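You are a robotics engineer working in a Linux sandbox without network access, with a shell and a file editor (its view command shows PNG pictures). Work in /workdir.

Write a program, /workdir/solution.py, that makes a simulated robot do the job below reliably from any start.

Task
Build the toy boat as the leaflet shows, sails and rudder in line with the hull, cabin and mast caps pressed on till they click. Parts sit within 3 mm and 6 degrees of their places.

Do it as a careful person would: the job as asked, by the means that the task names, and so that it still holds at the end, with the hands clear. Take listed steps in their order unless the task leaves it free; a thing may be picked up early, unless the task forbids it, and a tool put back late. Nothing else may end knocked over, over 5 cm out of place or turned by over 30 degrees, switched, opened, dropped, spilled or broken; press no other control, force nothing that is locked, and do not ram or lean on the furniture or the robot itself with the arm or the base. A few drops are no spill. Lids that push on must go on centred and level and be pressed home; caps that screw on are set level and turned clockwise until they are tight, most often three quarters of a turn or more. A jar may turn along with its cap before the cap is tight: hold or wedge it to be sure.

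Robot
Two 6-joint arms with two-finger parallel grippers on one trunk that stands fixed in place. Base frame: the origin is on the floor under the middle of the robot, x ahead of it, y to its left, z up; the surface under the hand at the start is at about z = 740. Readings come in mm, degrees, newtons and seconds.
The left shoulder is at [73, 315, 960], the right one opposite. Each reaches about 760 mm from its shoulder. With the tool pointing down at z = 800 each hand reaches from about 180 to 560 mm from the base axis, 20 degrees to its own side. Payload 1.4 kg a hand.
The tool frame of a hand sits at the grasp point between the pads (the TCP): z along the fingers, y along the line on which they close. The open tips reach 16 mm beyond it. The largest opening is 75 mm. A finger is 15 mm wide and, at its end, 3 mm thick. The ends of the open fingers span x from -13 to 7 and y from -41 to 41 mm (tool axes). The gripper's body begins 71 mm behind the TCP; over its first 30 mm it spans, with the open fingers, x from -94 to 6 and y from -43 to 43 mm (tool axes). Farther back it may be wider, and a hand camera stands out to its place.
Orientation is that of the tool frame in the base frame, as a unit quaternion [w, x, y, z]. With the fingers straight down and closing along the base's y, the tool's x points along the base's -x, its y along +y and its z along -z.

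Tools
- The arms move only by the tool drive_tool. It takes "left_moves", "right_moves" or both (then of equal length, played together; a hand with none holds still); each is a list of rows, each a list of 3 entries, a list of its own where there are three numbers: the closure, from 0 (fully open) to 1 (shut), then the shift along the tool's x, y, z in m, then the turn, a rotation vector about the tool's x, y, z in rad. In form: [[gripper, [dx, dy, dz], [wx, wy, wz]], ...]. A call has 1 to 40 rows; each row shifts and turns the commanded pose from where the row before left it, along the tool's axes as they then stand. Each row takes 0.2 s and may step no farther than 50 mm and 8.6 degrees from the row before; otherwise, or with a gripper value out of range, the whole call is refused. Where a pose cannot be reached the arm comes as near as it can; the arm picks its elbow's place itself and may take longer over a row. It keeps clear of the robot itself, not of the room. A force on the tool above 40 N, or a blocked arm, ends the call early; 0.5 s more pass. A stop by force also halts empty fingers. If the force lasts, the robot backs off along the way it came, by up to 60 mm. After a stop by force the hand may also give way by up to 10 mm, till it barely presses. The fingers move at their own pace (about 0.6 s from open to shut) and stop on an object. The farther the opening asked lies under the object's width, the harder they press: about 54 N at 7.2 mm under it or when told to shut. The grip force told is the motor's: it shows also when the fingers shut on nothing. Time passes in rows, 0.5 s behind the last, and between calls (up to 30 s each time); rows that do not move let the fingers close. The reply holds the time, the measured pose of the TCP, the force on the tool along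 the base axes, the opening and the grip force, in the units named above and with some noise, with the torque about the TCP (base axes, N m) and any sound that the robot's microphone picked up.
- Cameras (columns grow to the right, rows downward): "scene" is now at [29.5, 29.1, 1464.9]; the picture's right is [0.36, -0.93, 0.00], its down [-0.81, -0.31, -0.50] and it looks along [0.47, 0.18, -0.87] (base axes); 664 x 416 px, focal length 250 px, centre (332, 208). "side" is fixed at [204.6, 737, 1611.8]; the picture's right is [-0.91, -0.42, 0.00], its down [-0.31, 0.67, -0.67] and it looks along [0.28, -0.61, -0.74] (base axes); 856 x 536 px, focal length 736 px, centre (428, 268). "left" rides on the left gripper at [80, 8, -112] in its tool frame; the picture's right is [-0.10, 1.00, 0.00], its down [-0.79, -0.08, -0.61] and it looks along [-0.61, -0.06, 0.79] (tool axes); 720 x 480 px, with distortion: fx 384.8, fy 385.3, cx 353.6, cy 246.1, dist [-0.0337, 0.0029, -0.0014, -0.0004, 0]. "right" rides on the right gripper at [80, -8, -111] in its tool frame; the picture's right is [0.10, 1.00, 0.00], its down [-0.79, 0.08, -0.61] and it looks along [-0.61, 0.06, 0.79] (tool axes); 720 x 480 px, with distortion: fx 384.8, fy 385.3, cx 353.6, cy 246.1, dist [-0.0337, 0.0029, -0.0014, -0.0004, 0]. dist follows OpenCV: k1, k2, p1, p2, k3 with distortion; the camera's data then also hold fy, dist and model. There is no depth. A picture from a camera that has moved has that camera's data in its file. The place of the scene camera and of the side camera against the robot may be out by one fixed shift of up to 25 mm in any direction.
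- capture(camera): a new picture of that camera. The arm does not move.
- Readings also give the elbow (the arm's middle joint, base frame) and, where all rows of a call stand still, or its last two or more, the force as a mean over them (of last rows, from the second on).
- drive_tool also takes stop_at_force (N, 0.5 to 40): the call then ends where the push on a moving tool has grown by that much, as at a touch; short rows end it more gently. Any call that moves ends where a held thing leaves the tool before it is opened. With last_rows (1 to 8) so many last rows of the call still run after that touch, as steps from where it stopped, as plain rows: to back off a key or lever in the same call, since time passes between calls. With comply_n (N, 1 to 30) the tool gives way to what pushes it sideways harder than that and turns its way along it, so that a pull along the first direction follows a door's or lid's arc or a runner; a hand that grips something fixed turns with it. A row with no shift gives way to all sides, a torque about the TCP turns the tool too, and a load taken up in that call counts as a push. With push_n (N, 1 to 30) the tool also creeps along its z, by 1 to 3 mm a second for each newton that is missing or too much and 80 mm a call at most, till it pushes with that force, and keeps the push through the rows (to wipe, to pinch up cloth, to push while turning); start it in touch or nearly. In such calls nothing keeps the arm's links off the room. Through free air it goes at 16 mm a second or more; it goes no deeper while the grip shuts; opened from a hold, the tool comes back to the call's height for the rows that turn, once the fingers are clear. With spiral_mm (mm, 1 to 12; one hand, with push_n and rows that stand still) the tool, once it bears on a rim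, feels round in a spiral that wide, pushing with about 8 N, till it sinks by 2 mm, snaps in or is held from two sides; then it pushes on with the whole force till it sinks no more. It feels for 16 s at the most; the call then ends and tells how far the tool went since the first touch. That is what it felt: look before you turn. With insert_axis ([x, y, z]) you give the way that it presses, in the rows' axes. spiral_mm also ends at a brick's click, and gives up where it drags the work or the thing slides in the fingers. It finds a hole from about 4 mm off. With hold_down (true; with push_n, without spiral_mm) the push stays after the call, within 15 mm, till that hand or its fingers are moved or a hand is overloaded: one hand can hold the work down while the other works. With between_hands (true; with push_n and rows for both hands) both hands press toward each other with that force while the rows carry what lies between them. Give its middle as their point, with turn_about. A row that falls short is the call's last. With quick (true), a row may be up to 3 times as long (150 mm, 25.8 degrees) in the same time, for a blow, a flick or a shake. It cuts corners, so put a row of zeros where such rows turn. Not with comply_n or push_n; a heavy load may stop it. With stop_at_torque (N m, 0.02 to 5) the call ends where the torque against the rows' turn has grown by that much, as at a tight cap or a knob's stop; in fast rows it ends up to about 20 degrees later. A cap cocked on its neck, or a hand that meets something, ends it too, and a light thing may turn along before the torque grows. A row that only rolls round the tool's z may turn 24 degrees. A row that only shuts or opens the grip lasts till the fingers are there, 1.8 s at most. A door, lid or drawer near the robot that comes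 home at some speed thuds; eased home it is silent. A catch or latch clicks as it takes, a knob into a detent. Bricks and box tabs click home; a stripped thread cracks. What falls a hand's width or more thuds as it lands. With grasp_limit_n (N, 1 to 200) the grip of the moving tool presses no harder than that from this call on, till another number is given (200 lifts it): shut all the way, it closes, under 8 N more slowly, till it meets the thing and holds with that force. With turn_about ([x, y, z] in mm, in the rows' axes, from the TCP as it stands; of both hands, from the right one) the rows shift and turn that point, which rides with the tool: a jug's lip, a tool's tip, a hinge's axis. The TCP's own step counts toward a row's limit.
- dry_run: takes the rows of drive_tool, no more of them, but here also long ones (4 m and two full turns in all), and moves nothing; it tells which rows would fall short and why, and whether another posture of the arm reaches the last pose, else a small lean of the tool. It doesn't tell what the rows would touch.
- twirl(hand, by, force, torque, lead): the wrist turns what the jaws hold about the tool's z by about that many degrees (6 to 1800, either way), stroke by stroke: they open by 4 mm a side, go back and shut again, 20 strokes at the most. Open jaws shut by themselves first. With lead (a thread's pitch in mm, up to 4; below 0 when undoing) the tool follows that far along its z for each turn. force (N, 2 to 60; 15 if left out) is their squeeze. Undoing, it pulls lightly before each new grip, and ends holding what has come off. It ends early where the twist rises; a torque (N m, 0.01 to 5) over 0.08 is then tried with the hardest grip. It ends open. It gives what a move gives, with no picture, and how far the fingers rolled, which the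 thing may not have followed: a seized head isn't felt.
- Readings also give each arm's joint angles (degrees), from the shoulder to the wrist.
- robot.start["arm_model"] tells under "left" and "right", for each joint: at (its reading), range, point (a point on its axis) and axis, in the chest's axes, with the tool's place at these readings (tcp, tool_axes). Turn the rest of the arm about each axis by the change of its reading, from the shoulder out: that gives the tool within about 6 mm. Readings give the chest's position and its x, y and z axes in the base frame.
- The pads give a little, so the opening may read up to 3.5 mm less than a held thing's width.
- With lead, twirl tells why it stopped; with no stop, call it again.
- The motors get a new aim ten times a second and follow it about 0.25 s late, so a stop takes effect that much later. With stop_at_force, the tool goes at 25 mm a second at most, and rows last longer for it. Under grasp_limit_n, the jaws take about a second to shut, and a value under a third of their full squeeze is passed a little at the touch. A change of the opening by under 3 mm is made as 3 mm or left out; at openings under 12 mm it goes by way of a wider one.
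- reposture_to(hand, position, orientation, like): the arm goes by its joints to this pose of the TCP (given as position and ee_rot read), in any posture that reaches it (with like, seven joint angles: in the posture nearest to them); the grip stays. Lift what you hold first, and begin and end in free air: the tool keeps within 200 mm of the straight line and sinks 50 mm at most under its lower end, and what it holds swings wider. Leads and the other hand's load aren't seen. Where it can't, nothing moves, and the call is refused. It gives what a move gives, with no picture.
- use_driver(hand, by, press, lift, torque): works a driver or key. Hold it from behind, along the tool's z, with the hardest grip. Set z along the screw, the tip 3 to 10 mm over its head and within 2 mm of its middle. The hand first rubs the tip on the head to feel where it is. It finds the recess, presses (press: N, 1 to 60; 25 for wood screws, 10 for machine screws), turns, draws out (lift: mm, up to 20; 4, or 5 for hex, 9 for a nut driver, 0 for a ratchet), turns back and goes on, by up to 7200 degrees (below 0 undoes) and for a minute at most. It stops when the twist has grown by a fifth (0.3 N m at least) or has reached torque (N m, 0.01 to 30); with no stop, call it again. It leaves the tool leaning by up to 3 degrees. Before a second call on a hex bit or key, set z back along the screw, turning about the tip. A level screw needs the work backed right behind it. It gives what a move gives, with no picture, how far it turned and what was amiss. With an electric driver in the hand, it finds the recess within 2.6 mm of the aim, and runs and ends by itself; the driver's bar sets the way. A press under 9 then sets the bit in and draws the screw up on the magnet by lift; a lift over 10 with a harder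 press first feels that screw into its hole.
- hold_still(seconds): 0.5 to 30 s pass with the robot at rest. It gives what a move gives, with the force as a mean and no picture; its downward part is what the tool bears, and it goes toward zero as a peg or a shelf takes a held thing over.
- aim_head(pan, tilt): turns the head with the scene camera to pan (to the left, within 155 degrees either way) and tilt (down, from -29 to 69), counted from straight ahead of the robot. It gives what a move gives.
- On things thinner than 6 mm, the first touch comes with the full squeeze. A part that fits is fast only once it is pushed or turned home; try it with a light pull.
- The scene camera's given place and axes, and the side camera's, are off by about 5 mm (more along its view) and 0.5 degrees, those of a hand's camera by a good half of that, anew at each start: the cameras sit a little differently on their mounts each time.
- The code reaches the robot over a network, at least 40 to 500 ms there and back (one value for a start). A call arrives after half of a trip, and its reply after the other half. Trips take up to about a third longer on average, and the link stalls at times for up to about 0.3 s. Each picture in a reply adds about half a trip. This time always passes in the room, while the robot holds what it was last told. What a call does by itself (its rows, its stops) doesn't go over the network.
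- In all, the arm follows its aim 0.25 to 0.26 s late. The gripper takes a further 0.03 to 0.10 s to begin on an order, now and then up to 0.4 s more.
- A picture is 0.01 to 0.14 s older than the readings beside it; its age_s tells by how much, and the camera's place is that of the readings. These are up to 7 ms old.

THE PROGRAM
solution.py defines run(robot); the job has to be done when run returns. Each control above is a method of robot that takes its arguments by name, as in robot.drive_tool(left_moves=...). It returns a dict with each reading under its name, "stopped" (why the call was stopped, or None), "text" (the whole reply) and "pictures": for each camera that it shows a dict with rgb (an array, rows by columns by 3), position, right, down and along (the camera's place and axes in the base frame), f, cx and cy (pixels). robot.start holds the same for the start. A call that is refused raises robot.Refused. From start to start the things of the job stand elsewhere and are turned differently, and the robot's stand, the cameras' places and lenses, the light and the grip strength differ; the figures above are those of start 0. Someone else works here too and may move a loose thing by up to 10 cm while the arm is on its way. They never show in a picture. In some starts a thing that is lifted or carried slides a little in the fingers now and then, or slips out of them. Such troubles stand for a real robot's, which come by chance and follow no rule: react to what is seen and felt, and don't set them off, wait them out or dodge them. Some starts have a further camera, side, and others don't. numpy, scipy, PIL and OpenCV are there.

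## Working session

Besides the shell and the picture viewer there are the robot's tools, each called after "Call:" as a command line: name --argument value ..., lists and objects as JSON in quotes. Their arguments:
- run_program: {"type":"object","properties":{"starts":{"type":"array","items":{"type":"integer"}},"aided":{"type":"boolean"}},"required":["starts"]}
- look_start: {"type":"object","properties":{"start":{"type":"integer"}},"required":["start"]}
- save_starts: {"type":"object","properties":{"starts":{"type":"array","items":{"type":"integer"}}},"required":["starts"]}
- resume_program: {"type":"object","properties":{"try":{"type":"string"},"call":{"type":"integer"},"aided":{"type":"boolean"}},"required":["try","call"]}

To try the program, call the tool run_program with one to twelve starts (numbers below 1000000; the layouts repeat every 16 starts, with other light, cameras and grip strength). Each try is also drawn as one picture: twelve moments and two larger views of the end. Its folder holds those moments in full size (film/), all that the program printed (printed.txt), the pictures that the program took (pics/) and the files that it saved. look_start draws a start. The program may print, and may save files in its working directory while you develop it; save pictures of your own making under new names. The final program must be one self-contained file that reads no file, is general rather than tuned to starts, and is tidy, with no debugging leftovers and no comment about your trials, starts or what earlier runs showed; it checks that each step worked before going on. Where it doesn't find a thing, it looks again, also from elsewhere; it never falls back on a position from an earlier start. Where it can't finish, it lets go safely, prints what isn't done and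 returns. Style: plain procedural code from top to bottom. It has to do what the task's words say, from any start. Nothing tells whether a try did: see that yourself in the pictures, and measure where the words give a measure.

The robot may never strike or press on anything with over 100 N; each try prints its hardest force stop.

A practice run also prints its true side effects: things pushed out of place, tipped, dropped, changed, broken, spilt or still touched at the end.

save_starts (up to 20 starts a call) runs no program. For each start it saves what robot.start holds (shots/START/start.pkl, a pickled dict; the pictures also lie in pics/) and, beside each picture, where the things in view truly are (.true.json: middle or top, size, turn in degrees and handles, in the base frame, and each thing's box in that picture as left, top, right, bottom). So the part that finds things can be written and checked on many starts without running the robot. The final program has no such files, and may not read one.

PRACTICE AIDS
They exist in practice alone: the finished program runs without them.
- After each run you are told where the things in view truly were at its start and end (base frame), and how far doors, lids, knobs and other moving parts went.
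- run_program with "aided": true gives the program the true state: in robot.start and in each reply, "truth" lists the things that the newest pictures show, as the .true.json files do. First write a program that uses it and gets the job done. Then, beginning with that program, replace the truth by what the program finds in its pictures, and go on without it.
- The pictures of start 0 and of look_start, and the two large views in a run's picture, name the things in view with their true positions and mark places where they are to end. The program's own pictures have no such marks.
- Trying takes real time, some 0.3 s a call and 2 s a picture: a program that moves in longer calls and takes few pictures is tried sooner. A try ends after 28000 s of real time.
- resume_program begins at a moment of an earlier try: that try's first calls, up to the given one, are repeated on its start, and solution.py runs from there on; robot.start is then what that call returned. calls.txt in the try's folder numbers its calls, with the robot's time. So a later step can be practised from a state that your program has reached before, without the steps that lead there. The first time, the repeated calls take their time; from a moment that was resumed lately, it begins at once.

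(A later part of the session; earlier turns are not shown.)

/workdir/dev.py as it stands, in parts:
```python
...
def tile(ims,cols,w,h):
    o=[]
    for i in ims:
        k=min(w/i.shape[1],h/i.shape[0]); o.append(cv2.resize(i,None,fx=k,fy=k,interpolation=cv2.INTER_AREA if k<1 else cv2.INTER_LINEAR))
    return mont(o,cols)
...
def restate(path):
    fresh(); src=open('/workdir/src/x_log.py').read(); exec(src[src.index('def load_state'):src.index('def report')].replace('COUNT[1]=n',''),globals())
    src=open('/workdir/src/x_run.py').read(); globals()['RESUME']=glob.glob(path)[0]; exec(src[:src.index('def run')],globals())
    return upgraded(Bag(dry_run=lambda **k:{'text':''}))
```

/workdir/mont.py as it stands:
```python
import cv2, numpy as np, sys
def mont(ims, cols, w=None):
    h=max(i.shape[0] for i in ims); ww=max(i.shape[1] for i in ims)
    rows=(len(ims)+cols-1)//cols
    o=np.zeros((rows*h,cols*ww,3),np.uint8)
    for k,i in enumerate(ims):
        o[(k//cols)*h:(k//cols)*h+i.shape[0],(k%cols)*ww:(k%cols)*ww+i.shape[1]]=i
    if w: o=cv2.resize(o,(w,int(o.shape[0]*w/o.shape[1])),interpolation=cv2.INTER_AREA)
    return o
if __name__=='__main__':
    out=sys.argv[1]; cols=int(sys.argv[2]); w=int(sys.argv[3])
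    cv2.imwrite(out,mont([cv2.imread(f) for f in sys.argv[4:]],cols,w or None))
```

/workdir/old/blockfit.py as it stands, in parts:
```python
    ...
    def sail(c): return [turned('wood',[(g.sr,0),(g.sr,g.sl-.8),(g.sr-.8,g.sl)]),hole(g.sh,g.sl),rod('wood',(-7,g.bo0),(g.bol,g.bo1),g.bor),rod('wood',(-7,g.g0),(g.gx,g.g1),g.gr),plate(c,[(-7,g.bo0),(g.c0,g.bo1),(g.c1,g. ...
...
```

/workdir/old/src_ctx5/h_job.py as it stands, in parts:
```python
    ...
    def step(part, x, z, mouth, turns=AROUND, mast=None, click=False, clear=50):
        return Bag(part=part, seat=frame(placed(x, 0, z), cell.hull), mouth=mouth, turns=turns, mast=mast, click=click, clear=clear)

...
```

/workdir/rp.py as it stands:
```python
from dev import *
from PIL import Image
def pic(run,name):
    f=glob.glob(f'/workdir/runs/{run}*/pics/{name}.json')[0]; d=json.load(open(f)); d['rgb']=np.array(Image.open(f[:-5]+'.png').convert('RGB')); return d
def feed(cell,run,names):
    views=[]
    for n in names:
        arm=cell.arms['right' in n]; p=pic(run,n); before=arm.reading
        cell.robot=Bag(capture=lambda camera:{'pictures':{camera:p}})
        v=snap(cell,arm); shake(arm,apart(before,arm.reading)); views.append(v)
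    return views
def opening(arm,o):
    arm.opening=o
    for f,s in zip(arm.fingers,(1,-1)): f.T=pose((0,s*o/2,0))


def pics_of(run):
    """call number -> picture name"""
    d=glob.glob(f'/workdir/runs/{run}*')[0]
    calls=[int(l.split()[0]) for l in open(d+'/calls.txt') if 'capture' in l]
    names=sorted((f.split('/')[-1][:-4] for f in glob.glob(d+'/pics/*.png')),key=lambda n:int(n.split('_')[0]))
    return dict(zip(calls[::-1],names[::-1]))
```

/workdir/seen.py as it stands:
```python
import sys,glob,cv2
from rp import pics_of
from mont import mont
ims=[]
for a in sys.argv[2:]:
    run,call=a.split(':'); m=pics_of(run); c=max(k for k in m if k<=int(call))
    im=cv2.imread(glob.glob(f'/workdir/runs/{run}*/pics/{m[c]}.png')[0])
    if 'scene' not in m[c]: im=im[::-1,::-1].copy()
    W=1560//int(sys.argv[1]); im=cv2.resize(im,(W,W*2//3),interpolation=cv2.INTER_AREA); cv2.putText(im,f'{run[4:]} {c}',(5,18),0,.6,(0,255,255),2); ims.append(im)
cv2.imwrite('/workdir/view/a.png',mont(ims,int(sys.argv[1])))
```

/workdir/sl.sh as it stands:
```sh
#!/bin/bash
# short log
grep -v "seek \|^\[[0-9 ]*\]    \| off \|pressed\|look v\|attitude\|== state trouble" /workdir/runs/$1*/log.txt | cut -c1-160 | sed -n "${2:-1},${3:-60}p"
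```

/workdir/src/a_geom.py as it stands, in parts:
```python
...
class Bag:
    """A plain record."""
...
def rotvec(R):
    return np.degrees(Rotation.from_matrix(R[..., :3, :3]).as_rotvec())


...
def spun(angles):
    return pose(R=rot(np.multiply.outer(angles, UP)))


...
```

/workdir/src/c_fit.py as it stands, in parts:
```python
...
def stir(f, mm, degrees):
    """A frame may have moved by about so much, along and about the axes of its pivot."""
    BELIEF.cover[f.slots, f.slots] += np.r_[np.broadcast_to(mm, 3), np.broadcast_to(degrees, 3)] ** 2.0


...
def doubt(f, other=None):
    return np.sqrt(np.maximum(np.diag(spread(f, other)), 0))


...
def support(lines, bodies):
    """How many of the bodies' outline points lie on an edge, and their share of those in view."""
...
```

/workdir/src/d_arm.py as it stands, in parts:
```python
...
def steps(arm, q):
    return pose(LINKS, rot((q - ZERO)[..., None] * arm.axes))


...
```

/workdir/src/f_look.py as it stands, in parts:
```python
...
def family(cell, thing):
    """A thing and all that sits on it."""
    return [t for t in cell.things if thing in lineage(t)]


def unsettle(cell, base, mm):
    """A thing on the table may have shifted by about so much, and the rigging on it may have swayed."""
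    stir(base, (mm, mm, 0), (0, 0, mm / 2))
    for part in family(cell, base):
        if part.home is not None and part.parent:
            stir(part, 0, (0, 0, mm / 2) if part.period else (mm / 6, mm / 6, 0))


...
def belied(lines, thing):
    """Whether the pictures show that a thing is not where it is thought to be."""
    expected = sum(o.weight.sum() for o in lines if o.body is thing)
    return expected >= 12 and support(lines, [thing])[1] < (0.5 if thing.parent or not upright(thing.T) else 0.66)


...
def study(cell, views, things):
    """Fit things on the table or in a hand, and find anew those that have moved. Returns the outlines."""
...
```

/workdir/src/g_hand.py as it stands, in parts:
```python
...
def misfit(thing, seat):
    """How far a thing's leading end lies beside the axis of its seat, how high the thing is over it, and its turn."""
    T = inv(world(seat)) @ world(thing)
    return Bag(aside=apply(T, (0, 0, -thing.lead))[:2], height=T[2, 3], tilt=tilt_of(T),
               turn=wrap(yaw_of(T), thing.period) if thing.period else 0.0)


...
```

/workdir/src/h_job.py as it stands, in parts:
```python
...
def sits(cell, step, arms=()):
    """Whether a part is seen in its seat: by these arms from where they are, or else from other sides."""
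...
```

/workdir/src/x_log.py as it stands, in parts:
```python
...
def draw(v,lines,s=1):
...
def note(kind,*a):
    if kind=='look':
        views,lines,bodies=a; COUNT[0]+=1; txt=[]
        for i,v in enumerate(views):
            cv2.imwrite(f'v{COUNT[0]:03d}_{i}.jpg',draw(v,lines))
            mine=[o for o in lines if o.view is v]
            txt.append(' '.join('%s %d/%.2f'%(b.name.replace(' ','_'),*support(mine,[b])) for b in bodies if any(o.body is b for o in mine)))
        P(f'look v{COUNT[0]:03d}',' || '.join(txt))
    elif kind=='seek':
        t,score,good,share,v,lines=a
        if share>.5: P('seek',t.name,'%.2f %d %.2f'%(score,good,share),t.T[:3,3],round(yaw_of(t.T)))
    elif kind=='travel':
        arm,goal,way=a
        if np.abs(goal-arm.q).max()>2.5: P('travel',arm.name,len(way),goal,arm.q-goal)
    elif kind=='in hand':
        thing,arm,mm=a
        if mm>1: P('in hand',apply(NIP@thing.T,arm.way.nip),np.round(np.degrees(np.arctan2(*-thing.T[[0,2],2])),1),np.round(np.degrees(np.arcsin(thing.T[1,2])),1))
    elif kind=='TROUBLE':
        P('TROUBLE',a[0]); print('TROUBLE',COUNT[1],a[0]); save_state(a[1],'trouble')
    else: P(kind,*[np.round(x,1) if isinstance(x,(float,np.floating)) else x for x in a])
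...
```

View /workdir/view/a.png

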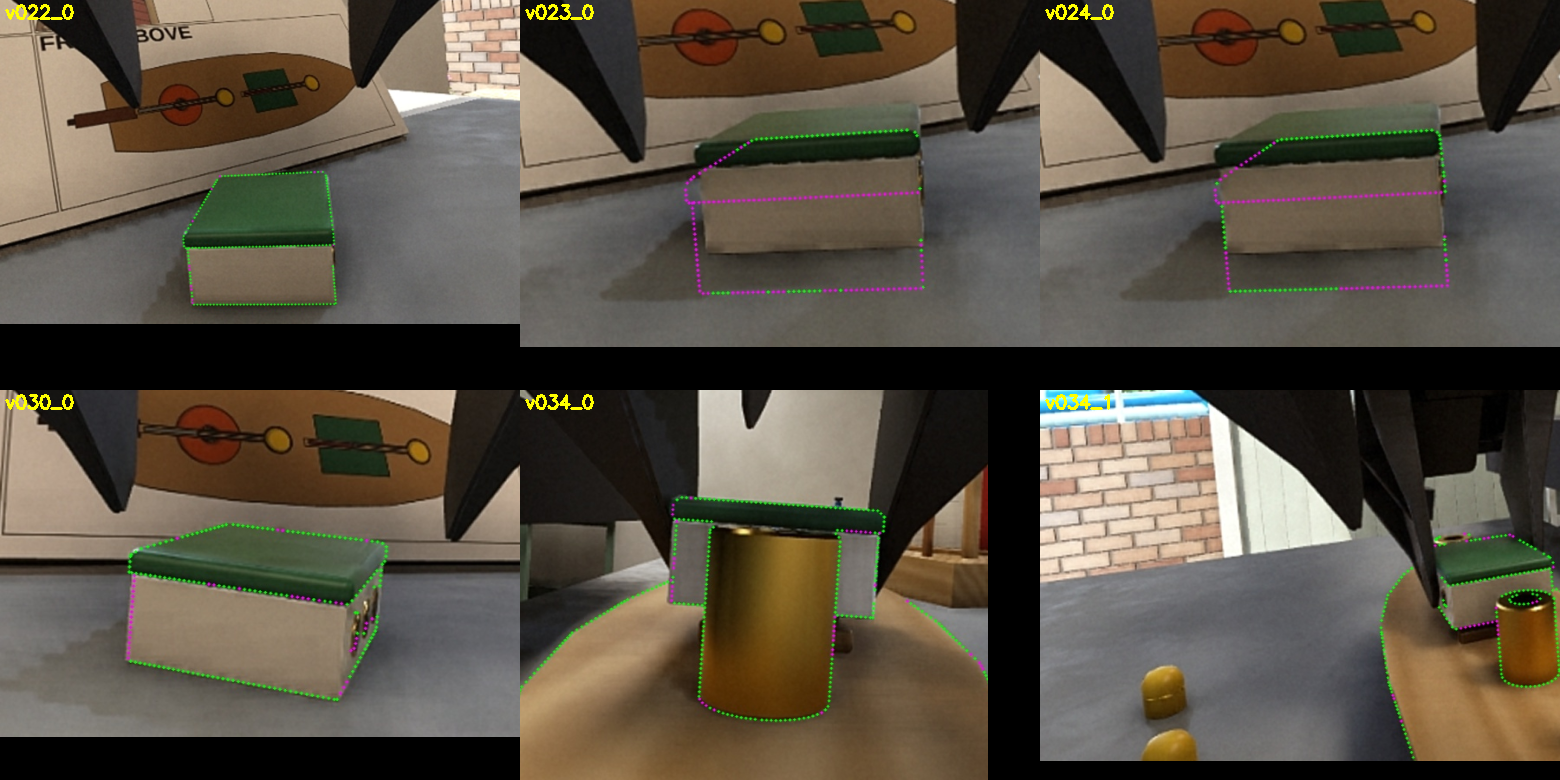

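```bash
cd /workdir && awk '$1>=540 {printf "%s:%d%s ", $1, $2, substr($4,1,2)=="dr"?(substr($4,1,3)=="dry"?"?":"D"):"c"}' runs/051_start414/calls.txt | fold -w 240; echo; ./sl.sh 052_start414 1 200 | tail -42
```

```text
540:624D 541:624? 542:627D 543:627c 544:628D 545:628c 546:629D 547:630D 548:631D 549:631c 550:634D 551:634c 552:636D 553:637D 554:637c 555:638? 556:639D 557:639c 558:640D 559:641D 560:641c 561:642D 562:644D 563:645D 564:645c 565:646D 566:64
6c 567:648D 568:649D 569:649c 570:650? 571:654D 572:654c 573:655D 574:655c 575:656D 576:657D 577:658D 578:660D 579:660c 580:661? 581:664D 582:664? 583:664? 584:670D 585:670c 586:670c 587:672D 588:674D 589:674c 590:674c 591:676D 592:678D 593
:678c 594:678c 595:680D 596:681D 597:681c 598:682c 599:684D 600:684c 601:684c 602:686D 603:687D 604:688D 605:689D 606:690D 607:691D 608:692D 609:693D 610:694D 611:695D 612:696D 613:696D 614:698D 615:698c 616:698c 617:699? 618:705D 619:705? 
620:709D 621:709c 622:710D 623:710c 624:711D 625:712D 626:713D 627:714D 628:716D 629:716c 630:716? 631:720D 632:721? 633:721? 634:725D 635:726c 636:726c 637:727D 638:729D 639:729c 640:729c 641:731D 642:733D 643:733c 644:733c 645:736D 646:73
6c 647:736c 648:738D 649:739D 650:740D 651:741D 652:742D 653:743D 654:744D 655:745D 656:746D 657:747D 658:748D 659:749D 660:749c 661:749c 662:750? 663:750? 664:753D 665:753? 666:753? 667:756D 668:756c 669:756c 670:757? 671:764D 672:764? 673
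:764? 674:766D 675:766c 676:768? 677:770D 678:770c 679:772D 680:772? 681:772? 682:774D 683:774c 684:775? 685:775c 686:776? 687:778D 688:778c 689:780D 690:780? 691:780? 692:782D 693:782c 694:783? 695:783c 696:785? 697:786D 698:786c 699:788D 
700:788? 701:788? 702:790D 703:790c 704:791? 705:791c 706:793? 707:795D 708:795c 709:796D 710:797? 711:797? 712:798D 713:799c 714:800? 715:800c 716:801? 717:803D 718:803c 719:805D 720:805? 721:805? 722:807D 723:807c 724:808? 725:808c 726:80
9? 727:811D 728:811c 729:812? 730:812? 731:814D 732:814c 733:815? 734:815c 735:817? 736:818D 737:819c 738:820D 739:820? 740:821? 741:822D 742:822c 743:823? 744:823c 745:825? 746:827D 747:827c 748:829D 749:829? 750:829? 751:831D 752:831c 753
:832? 754:832c 755:833? 756:835D 757:835c 758:836? 759:836? 760:838D 761:838? 762:838? 763:845D 764:845c 765:845c 766:846? 767:853D 768:853? 769:853? 770:855D 771:855c 772:856? 773:856? 774:857D 775:857c 776:858? 777:858? 778:860D 779:860c 
780:861? 781:861? 782:865D 783:865c 784:866? 785:866? 786:869D 787:869c 788:869? 789:869? 790:872D 791:872c 792:873? 793:873? 794:877D 795:877c 796:878? 797:878? 798:881D 799:881c 800:883? 801:888D 802:888? 803:888? 804:895D 805:895c 806:89
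7? 807:904D 808:904? 809:904? 810:909D 811:909c 812:910? 813:910? 814:912D 815:912c 816:912? 817:912? 818:916D 819:916c 
[541 727] turn 16.6
[543 734] turn 0.5
[546 737] seen on white sail mast 119.0 0.97
[546 737] result white sail [-0.8 -0.1] 0.5 1.9 5.5 False
[546 738] adjust white sail right 1.2 5.5 -0.0
[554 743] at grip white sail [-0.5  0.4  0.6 -0.1 -0.1 -0.1]
[555 745] gripped 15.2 16.2
[556 746] turn 5.2
[558 753] turn 0.5
[561 757] seen on white sail mast 49.0 0.98
[561 757] result white sail [-0.7  0.1] 0.2 1.8 0.5 False
[561 757] == state sail
[561 757] plan mast cap right 0.9 [  0. -28.   0.] 30.0 [ 0.   0.  12.5]
[568 763] at grip mast cap [ 0.9 -0.9  1.2 -0.2  0.1 -0.2]
[569 763] gripped 16.4 18
[571 766] in hand [-1.3  0.1 -1.2] 28.0 -0.1
[578 779] in hand [-0.6  0.  -2.5] 27.2 -0.0
[598 813]   says heard: snap
[604 821] seen on mast cap mast 78.0 0.97
[604 821] result mast cap [-5.2  0.1] -0.3 2.1 0.0 True
[604 821] == state cap
[604 821] plan mast cap right 0.8 [  0. -28.   0.] 44.8 [ 0.   0.  12.5]
[613 830] at grip mast cap [ 0.3  0.2 -0.1 -0.1  0.2  0.3]
[614 831] gripped 16.8 18
[616 833] in hand [-1.2  0.1  0.2] 29.0 -0.1
[623 844] in hand [-0.4  0.  -1.3] 28.2 -0.2
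[643 875]   says heard: snap
[649 883] seen on mast cap mast 65.0 0.98
[649 883] result mast cap [-4.9  1. ] -0.0 2.1 0.0 True
[649 883] == state cap
[657 890] review ballast (0.0, 0.0) 0.0
[657 890] review cabin (np.float64(137.5), np.float64(0.9581881533101045)) 0.1
[657 890] review rudder (np.float64(56.0), np.float64(0.8615384615384616)) -0.3
[657 890] review life ring (np.float64(68.0), np.float64(0.918918918918919)) 0.0
[657 890] review mast (np.float64(6.0), np.float64(0.8571428571428571)) 0.0
[657 890] review mast (np.float64(7.0), np.float64(1.0)) 0.0
[657 890] review red sail (np.float64(278.0), np.float64(0.9174917491749175)) -1.0
[657 890] review white sail (np.float64(214.0), np.float64(0.8916666666666667)) -1.0
[657 890] review mast cap (np.float64(60.0), np.float64(1.0)) 0.0
[657 890] review mast cap (np.float64(58.0), np.float64(1.0)) 0.0
[657 890] == state review
[661 896] == state park
```

```bash
cd /workdir && python seen.py 4 051_start414:{543,554,556,566,569,585,586,615,616,635,636,660,661,668,669,675,678,683,685,771,775,779,815,819}; python - <<'E'
import cv2
a=cv2.imread('/workdir/view/a.png'); print(a.shape)
E
```

```text
(1560, 1560, 3)
```

View /workdir/view/a.png

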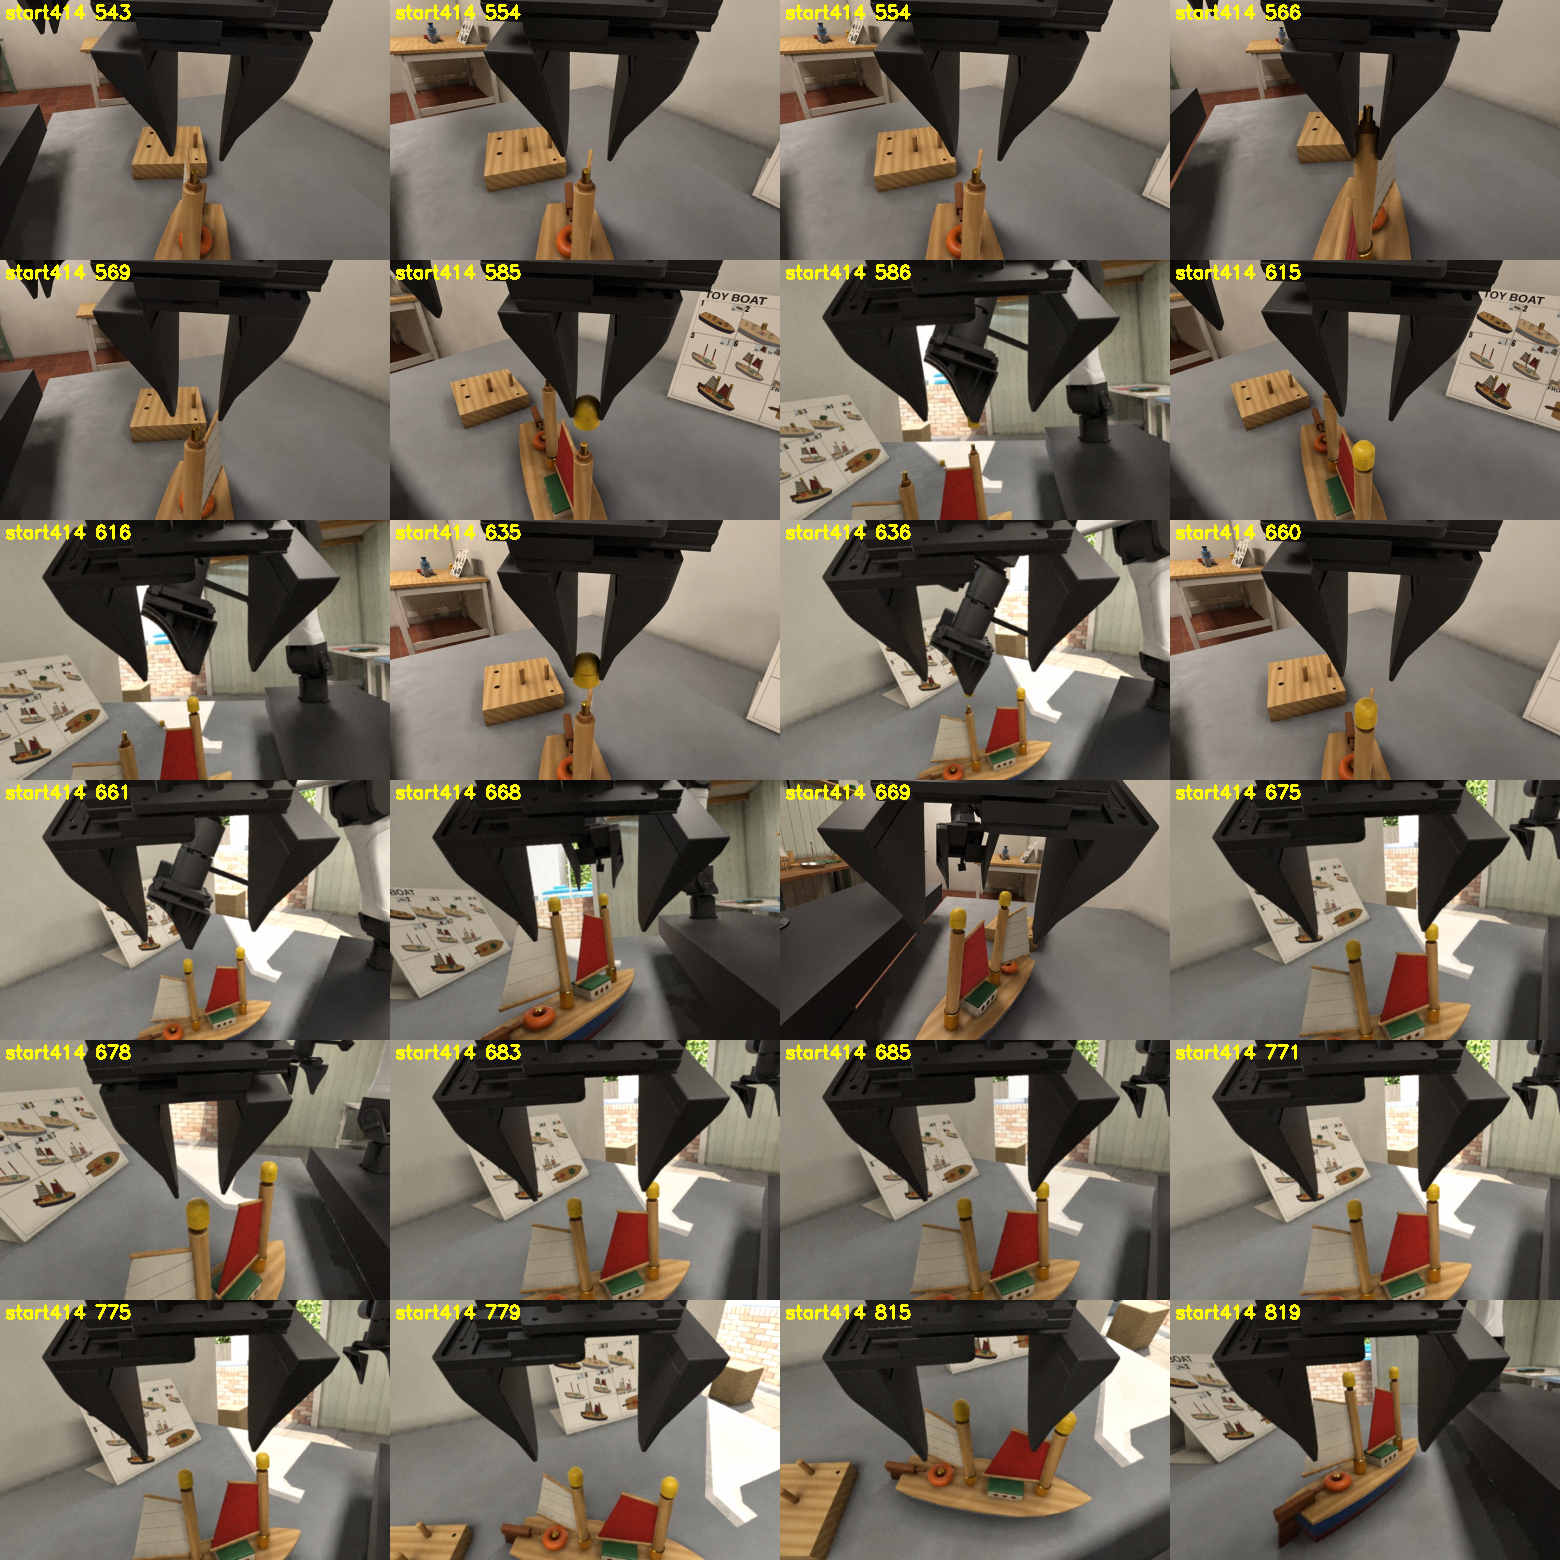

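```bash
cd /workdir && export OPENBLAS_NUM_THREADS=1; ls runs/052_start414/state*; sed -n '/plan white sail/,/== state sail/p' runs/052_start414/log.txt | cut -c1-220 | grep -v "^\[[0-9 ]*\] off" | tail -50;  awk '$1>=380 && $1<570 {printf "%s:%d%s ", $1, $2, substr($4,1,2)=="dr"?(substr($4,1,3)=="dry"?"?":"D"):"c"}' runs/051_start414/calls.txt | fold -w 240
```

```text
runs/052_start414/state_0034_survey.pkl
runs/052_start414/state_0072_moor.pkl
runs/052_start414/state_0111_ballast.pkl
runs/052_start414/state_0172_cabin.pkl
runs/052_start414/state_0211_rudder.pkl
runs/052_start414/state_0256_ring.pkl
runs/052_start414/state_0319_mast.pkl
runs/052_start414/state_0361_mast.pkl
runs/052_start414/state_0464_sail.pkl
runs/052_start414/state_0561_sail.pkl
runs/052_start414/state_0604_cap.pkl
runs/052_start414/state_0649_cap.pkl
runs/052_start414/state_0657_review.pkl
runs/052_start414/state_0661_park.pkl
[464 626] plan white sail left 3.1 [  6.8 -27.4  27.4] -105.0 [ 0.  0. 94.]
[469 633] look v113 rigging_block 110/0.93 white_sail 101/0.96
[471 634] look v114 rigging_block 140/0.95 white_sail 118/0.83
[473 635] at grip white sail [ 0.8 -1.6  0.2  0.1  0.1  0.1]
[474 636] gripped 14.4 16.2
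[476 639] look v115 white_sail 148/0.93
[476 639] in hand [ 0.6 -0.1 -1. ] 25.8 0.4
[483 651] look v116 white_sail 174/0.86 hull 51/0.94 mast 12/0.71 mast 16/0.73 red_sail 84/0.98 || white_sail 69/0.73 hull 77/1.00 cabin 18/1.00 life_ring 22/1.00 mast 12/1.00 mast 43/0.98 red_sail 25/1.00
[483 651] in hand [ 1.6  0.2 -2.1] 27.2 0.3
[487 656] look v117 white_sail 165/0.83 hull 61/0.97 cabin 9/0.90 mast 16/0.80 mast 5/1.00 red_sail 96/0.96 || white_sail 63/0.78 hull 77/1.00 cabin 19/1.00 life_ring 22/1.00 mast 10/0.91 mast 42/0.98 red_sail 24/1.00
[492 661] look v118 white_sail 161/0.81 hull 60/0.95 cabin 9/0.82 mast 17/0.85 mast 6/1.00 red_sail 95/0.96 || white_sail 86/0.83 hull 45/0.85 life_ring 25/1.00 mast 19/0.61 mast 104/0.96 red_sail 141/0.83 rudder 48/0.98
[496 667] look v119 white_sail 166/0.83 hull 62/1.00 cabin 0/0.00 mast 17/0.94 mast 12/0.86 red_sail 94/0.97 || white_sail 96/0.89 hull 46/0.87 life_ring 24/1.00 mast 22/0.71 mast 106/0.97 red_sail 161/0.95 rudder 50/1.0
[501 672] look v120 white_sail 169/0.85 hull 61/0.98 cabin 0/0.00 mast 17/0.94 mast 11/0.73 red_sail 92/0.95 || white_sail 60/0.73 hull 76/1.00 cabin 16/1.00 life_ring 23/0.96 mast 15/0.94 mast 44/0.98 red_sail 21/1.00
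[505 678] look v121 white_sail 165/0.82 hull 62/0.97 cabin 9/0.82 mast 17/0.89 mast 8/1.00 red_sail 100/0.96 || white_sail 62/0.79 hull 76/1.00 cabin 16/1.00 life_ring 25/1.00 mast 12/0.86 mast 35/0.97 red_sail 21/1.00
[510 683] look v122 white_sail 169/0.84 hull 64/1.00 cabin 10/0.91 mast 17/0.89 mast 8/1.00 red_sail 101/0.97 || white_sail 91/0.75 hull 39/0.97 life_ring 15/0.88 mast 19/0.73 mast 85/0.97 red_sail 122/0.95 rudder 34/0.9
[513 687] look v123 white_sail 157/0.79 hull 64/0.97 cabin 14/0.88 mast 20/0.95 mast 8/0.89 red_sail 105/0.95 || white_sail 89/0.75 hull 38/0.95 life_ring 16/0.94 mast 19/0.73 mast 79/1.00 red_sail 121/0.94 rudder 35/0.9
[517 695] look v124 white_sail 154/0.83 hull 75/0.99 cabin 38/0.93 mast 20/0.95 mast 11/0.92 red_sail 140/0.90 || white_sail 76/0.87 hull 38/0.95 life_ring 16/0.89 mast 22/0.81 mast 44/1.00 red_sail 118/0.91 rudder 35/0.
[521 702] look v125 white_sail 147/0.79 hull 92/0.97 cabin 74/0.84 mast 20/0.95 mast 6/1.00 red_sail 148/0.84 || white_sail 85/0.92 hull 37/0.97 life_ring 15/0.88 mast 24/0.86 mast 10/1.00 red_sail 112/0.87 rudder 36/1.0
[525 710] look v126 white_sail 126/0.76 hull 111/0.99 cabin 82/0.88 mast 1/1.00 mast 24/0.65 red_sail 112/0.79 || white_sail 65/0.90 hull 31/1.00 life_ring 16/1.00 mast 23/0.82 mast 14/0.88 red_sail 113/0.88 rudder 34/0.
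[529 714] look v127 hull 80/0.99 cabin 54/0.88 mast 18/0.86 mast 26/0.81 red_sail 141/0.82 white_sail 100/0.90 || hull 30/0.97 life_ring 16/0.94 mast 21/0.75 mast 17/0.94 red_sail 119/0.92 white_sail 99/0.95 rudder 36/1.
[529 714] seen on white sail mast 199.0 0.93
[529 714] result white sail [-0.6  0.1] -0.1 2.3 15.5 False
[529 715] adjust white sail right 1.2 15.5 0.0
[534 721] look v128 hull 77/1.00 life_ring 31/1.00 mast 26/0.90 white_sail 77/0.97 rudder 6/1.00
[536 723] look v129 hull 102/1.00 life_ring 40/1.00 mast 27/0.79 red_sail 1/1.00 white_sail 76/1.00 rudder 4/1.00
[539 724] at grip white sail [-0.4 -0.8 -1.3  0.2  0.  -0.2]
[540 726] gripped 14.4 16.2
[541 727] look v130 white_sail 56/0.76 hull 125/0.95 life_ring 28/1.00 mast 23/0.62 red_sail 54/0.98 rudder 3/1.00
[541 727] turn 16.6
[543 733] look v131 white_sail 62/0.60 hull 117/0.97 life_ring 34/0.94 mast 13/0.38 red_sail 80/0.95 rudder 2/0.07
[543 734] look v132 white_sail 60/0.59 hull 117/0.97 life_ring 34/0.94 mast 17/0.47 red_sail 78/0.94 rudder 3/0.11
[543 734] turn 0.5
[546 737] look v133 hull 80/1.00 life_ring 30/0.97 mast 25/0.76 white_sail 119/0.97 rudder 3/1.00
[546 737] seen on white sail mast 119.0 0.97
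[546 737] result white sail [-0.8 -0.1] 0.5 1.9 5.5 False
[546 738] adjust white sail right 1.2 5.5 -0.0
[549 740] look v134 hull 77/1.00 life_ring 27/1.00 mast 25/0.81 white_sail 49/0.98 rudder 27/0.93
[552 742] look v135 hull 105/0.99 life_ring 36/1.00 mast 30/0.81 red_sail 22/1.00 white_sail 63/1.00 rudder 27/1.00
[554 743] at grip white sail [-0.5  0.4  0.6 -0.1 -0.1 -0.1]
[555 745] gripped 15.2 16.2
[556 746] look v136 white_sail 68/0.96 hull 111/0.97 life_ring 38/1.00 mast 28/0.70 red_sail 88/0.95 rudder 26/1.00
[556 746] turn 5.2
[558 753] look v137 white_sail 67/0.97 hull 132/0.99 life_ring 26/1.00 mast 29/0.74 red_sail 51/0.98
[558 753] turn 0.5
[561 757] look v138 hull 84/1.00 life_ring 38/1.00 mast 23/0.85 white_sail 49/0.98 rudder 2/1.00
[561 757] seen on white sail mast 49.0 0.98
[561 757] result white sail [-0.7  0.1] 0.2 1.8 0.5 False
[561 757] == state sail
380:458? 381:465D 382:465? 383:468D 384:468c 385:469D 386:470D 387:470c 388:471D 389:472D 390:473D 391:473c 392:476D 393:476c 394:478D 395:479D 396:479c 397:480? 398:485D 399:485? 400:491D 401:491c 402:492D 403:492c 404:493D 405:494D 406:49
5D 407:497D 408:497c 409:497? 410:500D 411:500? 412:500? 413:506D 414:506c 415:506c 416:508D 417:510D 418:510c 419:510c 420:510? 421:510? 422:514D 423:514c 424:514c 425:516D 426:517D 427:518c 428:518c 429:518? 430:518? 431:522D 432:522c 433
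:522c 434:524D 435:525D 436:525c 437:526c 438:526? 439:526? 440:530D 441:530c 442:530c 443:531D 444:533D 445:533c 446:533c 447:534? 448:534? 449:538D 450:538c 451:538c 452:539D 453:541D 454:541c 455:541c 456:542? 457:542? 458:545D 459:545c 
460:545c 461:547D 462:549D 463:549c 464:549c 465:550? 466:550? 467:553D 468:553c 469:554c 470:556D 471:556c 472:556c 473:558D 474:560D 475:560c 476:560c 477:561D 478:563D 479:563c 480:563c 481:564? 482:564? 483:567D 484:567c 485:567c 486:56
9D 487:571D 488:571c 489:571c 490:571? 491:572? 492:575D 493:575c 494:575c 495:577D 496:577c 497:577c 498:579D 499:581D 500:581c 501:581c 502:583D 503:584D 504:585c 505:585c 506:585? 507:585? 508:589D 509:589c 510:589c 511:590D 512:592D 513
:592c 514:592c 515:593? 516:593? 517:597D 518:597c 519:597c 520:599D 521:599c 522:599c 523:601D 524:604D 525:604c 526:604c 527:606D 528:609D 529:609c 530:609c 531:611D 532:613D 533:613c 534:613c 535:614D 536:616D 537:616c 538:616c 539:617? 
540:624D 541:624? 542:627D 543:627c 544:628D 545:628c 546:629D 547:630D 548:631D 549:631c 550:634D 551:634c 552:636D 553:637D 554:637c 555:638? 556:639D 557:639c 558:640D 559:641D 560:641c 561:642D 562:644D 563:645D 564:645c 565:646D 566:64
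6c 567:648D 568:649D 569:649c 
```

```bash
cd /workdir && export OPENBLAS_NUM_THREADS=1; cat > t_414.py <<'E'
from rp import *
run='051_start414'; m=pics_of(run)
cell=restate('runs/052_start414/state_0649*'); robot=cell.robot
L,R=cell.arms; sail=cell.sails[1]; step=cell.steps[7]
ims=[]
def show(views,lines,tag):
    for v in views: ims.append(draw(v,lines,2,flip=True))
    print(tag,' '.join('%s %d/%.2f'%(b.name.replace(' ','_'),*support(lines,[b])) for b in family(cell,cell.hull) if any(o.body is b for o in lines)),'turn %.1f'%misfit(sail,step.seat).turn,doubt(sail,cell.hull)[5].round(1),[belied(lines,b) for b in cell.masts+[sail]])
opening(L,75); opening(R,75)
sail.T=sail.T@spun(-15)
unsettle(cell,cell.hull,5)
vs=feed(cell,run,[m[668],m[669]]); show(vs,study(cell,vs,[cell.hull]),'review')
unsettle(cell,cell.hull,3)
vs=feed(cell,run,[m[675]]); show(vs,study(cell,vs,[cell.hull]),'sits')
opening(L,30.2); stir(sail,.3,(.5,.5,4)); unsettle(cell,cell.hull,4)
vs=feed(cell,run,[m[678]]); show(vs,study(cell,vs,[cell.hull]),'hover')
cv2.imwrite('view/a.png',tile(ims,2,780,560))
E
python t_414.py
```

```text
review hull 318/0.93 cabin 142/0.97 life_ring 64/0.96 mast_cap 61/1.00 mast_cap 58/1.00 mast 5/1.00 mast 7/1.00 red_sail 279/0.93 white_sail 277/0.97 rudder 40/0.98 turn -18.1 0.3 [np.False_, np.False_, np.False_]
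sits hull 78/0.90 cabin 56/0.98 life_ring 5/1.00 mast_cap 23/1.00 mast_cap 38/1.00 mast 0/0.00 red_sail 145/0.90 white_sail 188/0.97 turn -16.7 0.5 [np.False_, False, np.False_]
hover hull 79/0.99 cabin 41/0.95 mast_cap 40/0.98 mast_cap 53/0.95 red_sail 137/0.81 white_sail 149/0.99 turn -18.5 0.5 [False, False, np.False_]
```

View /workdir/view/a.png

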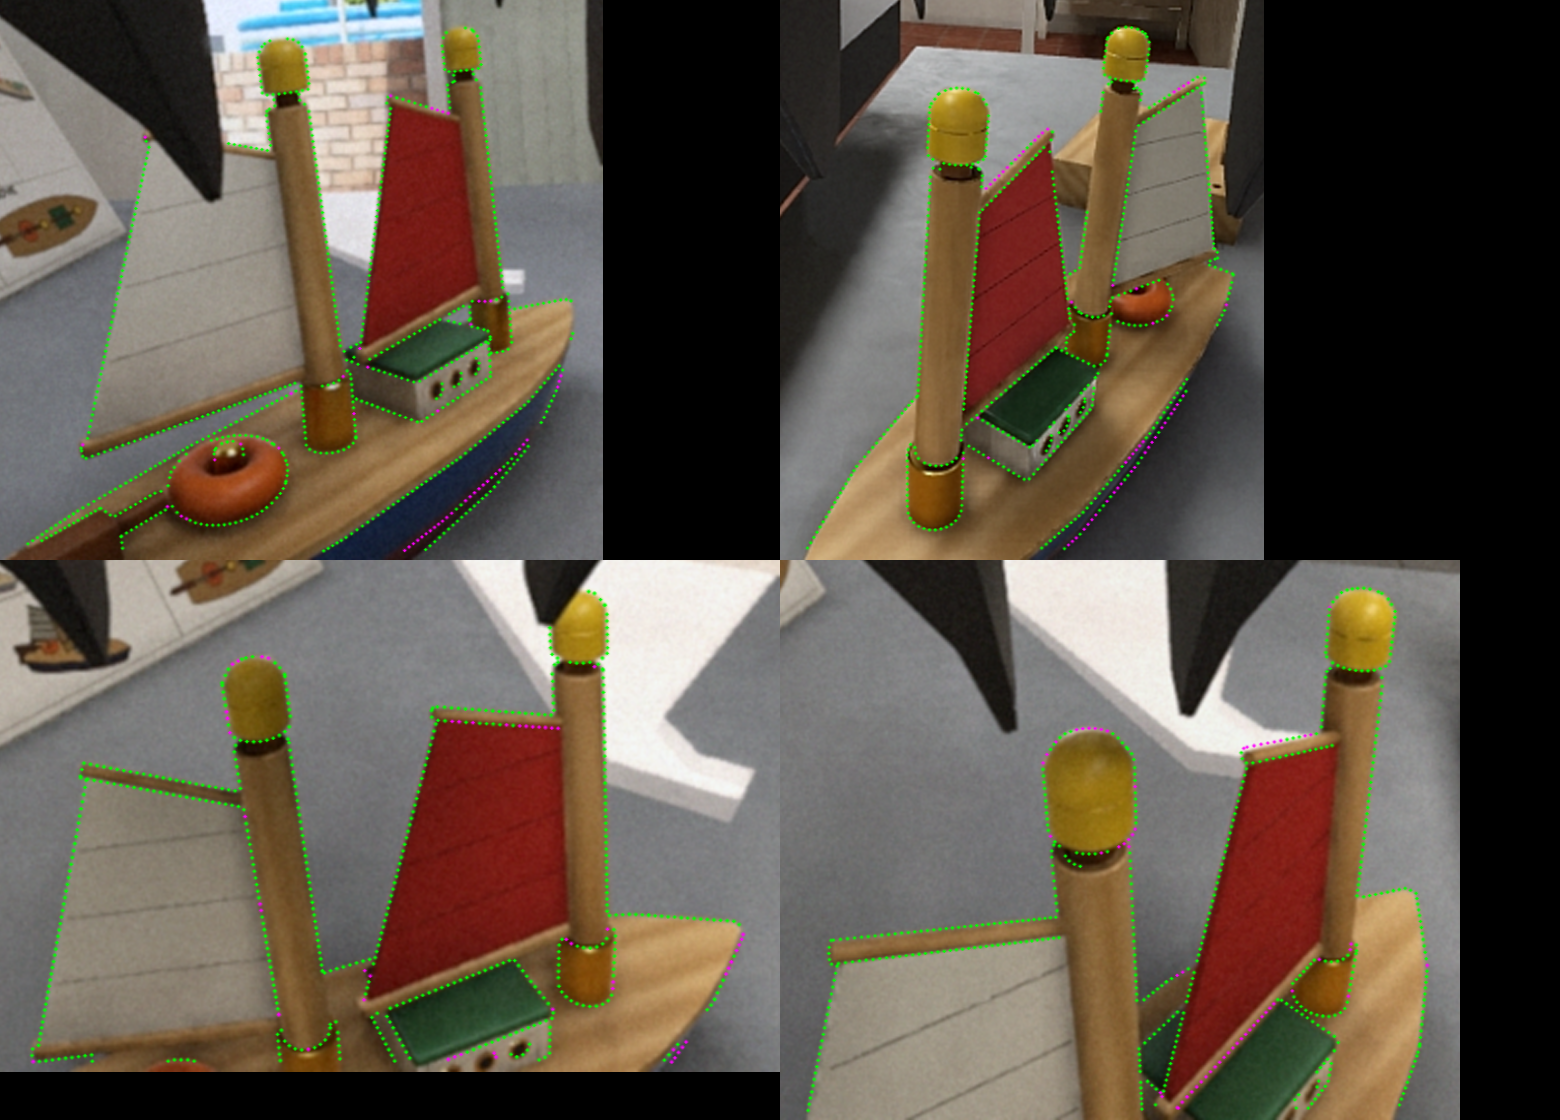

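```bash
cd /workdir && export OPENBLAS_NUM_THREADS=1; cat > t_414.py <<'E'
from rp import *
run='051_start414'; m=pics_of(run)
cell=restate('runs/052_start414/state_0649*'); robot=cell.robot
L,R=cell.arms; sail=cell.sails[1]; step=cell.steps[7]; mast=step.mast
ims=[]
def show(views,lines,tag):
    for v in views: ims.append(draw(v,lines,2,flip=True))
    print(tag,' '.join('%s %d/%.2f'%(b.name.replace(' ','_'),*support(lines,[b])) for b in family(cell,cell.hull) if any(o.body is b for o in lines)),'turn %.1f'%misfit(sail,step.seat).turn,doubt(sail,cell.hull)[5].round(1),[bool(belied(lines,b)) for b in cell.masts+[sail]],rotvec(mast.T),sail.T[:3,3],rotvec(sail.T))
opening(L,75); opening(R,75)
unsettle(cell,cell.hull,5)
vs=feed(cell,run,[m[668],m[669]]); show(vs,study(cell,vs,[cell.hull]),'review')
def note(kind,*a):
    if kind=='seen on': print(kind,a)
def fake_round(cell,spot):
    cell.robot=Bag(capture=lambda camera:{'pictures':{camera:pic(run,m[675])}}); yield L
import dev; dev.look_round=fake_round; dev.note=note
print(sits(cell,step),misfit(sail,step.seat).turn)
vs=feed(cell,run,[m[675]]); show(vs,study(cell,vs,[cell.hull]),'sits')
print('plan',sail.parent.name)
opening(L,30.2); stir(sail,.3,(.5,.5,4)); unsettle(cell,cell.hull,4)
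vs=feed(cell,run,[m[678]]); show(vs,study(cell,vs,[cell.hull]),'hover')
cv2.imwrite('view/a.png',tile(ims,2,780,560))
E
python t_414.py
```

```text
review hull 279/0.91 cabin 141/0.97 life_ring 70/0.93 mast_cap 61/1.00 mast_cap 58/1.00 mast 5/1.00 mast 7/1.00 red_sail 278/0.92 white_sail 121/0.52 rudder 42/0.61 turn 0.0 0.8 [False, False, False] [-2.49 -1.61 74.74] [ 0.18 -0.51 27.01] [ -0.31  -0.38 -74.71]
seen on ('white sail', 'mast', np.float64(78.0), '0.96')
True -108.02592207524461
sits hull 82/0.71 cabin 58/0.95 life_ring 6/1.00 mast_cap 23/1.00 mast_cap 38/1.00 mast 1/1.00 red_sail 141/0.88 white_sail 80/0.96 turn -107.0 0.6 [False, False, False] [-2.15 -1.55 74.74] [-0.02 -0.53 26.84] [  0.02   0.75 178.26]
plan mast
hover hull 79/0.87 cabin 43/0.92 mast_cap 41/1.00 mast_cap 51/0.94 mast 1/1.00 red_sail 132/0.78 white_sail 49/0.30 turn -106.0 0.6 [False, False, True] [-2.43 -1.56 74.74] [-0.26 -0.88 26.91] [  0.23   1.14 179.29]
```

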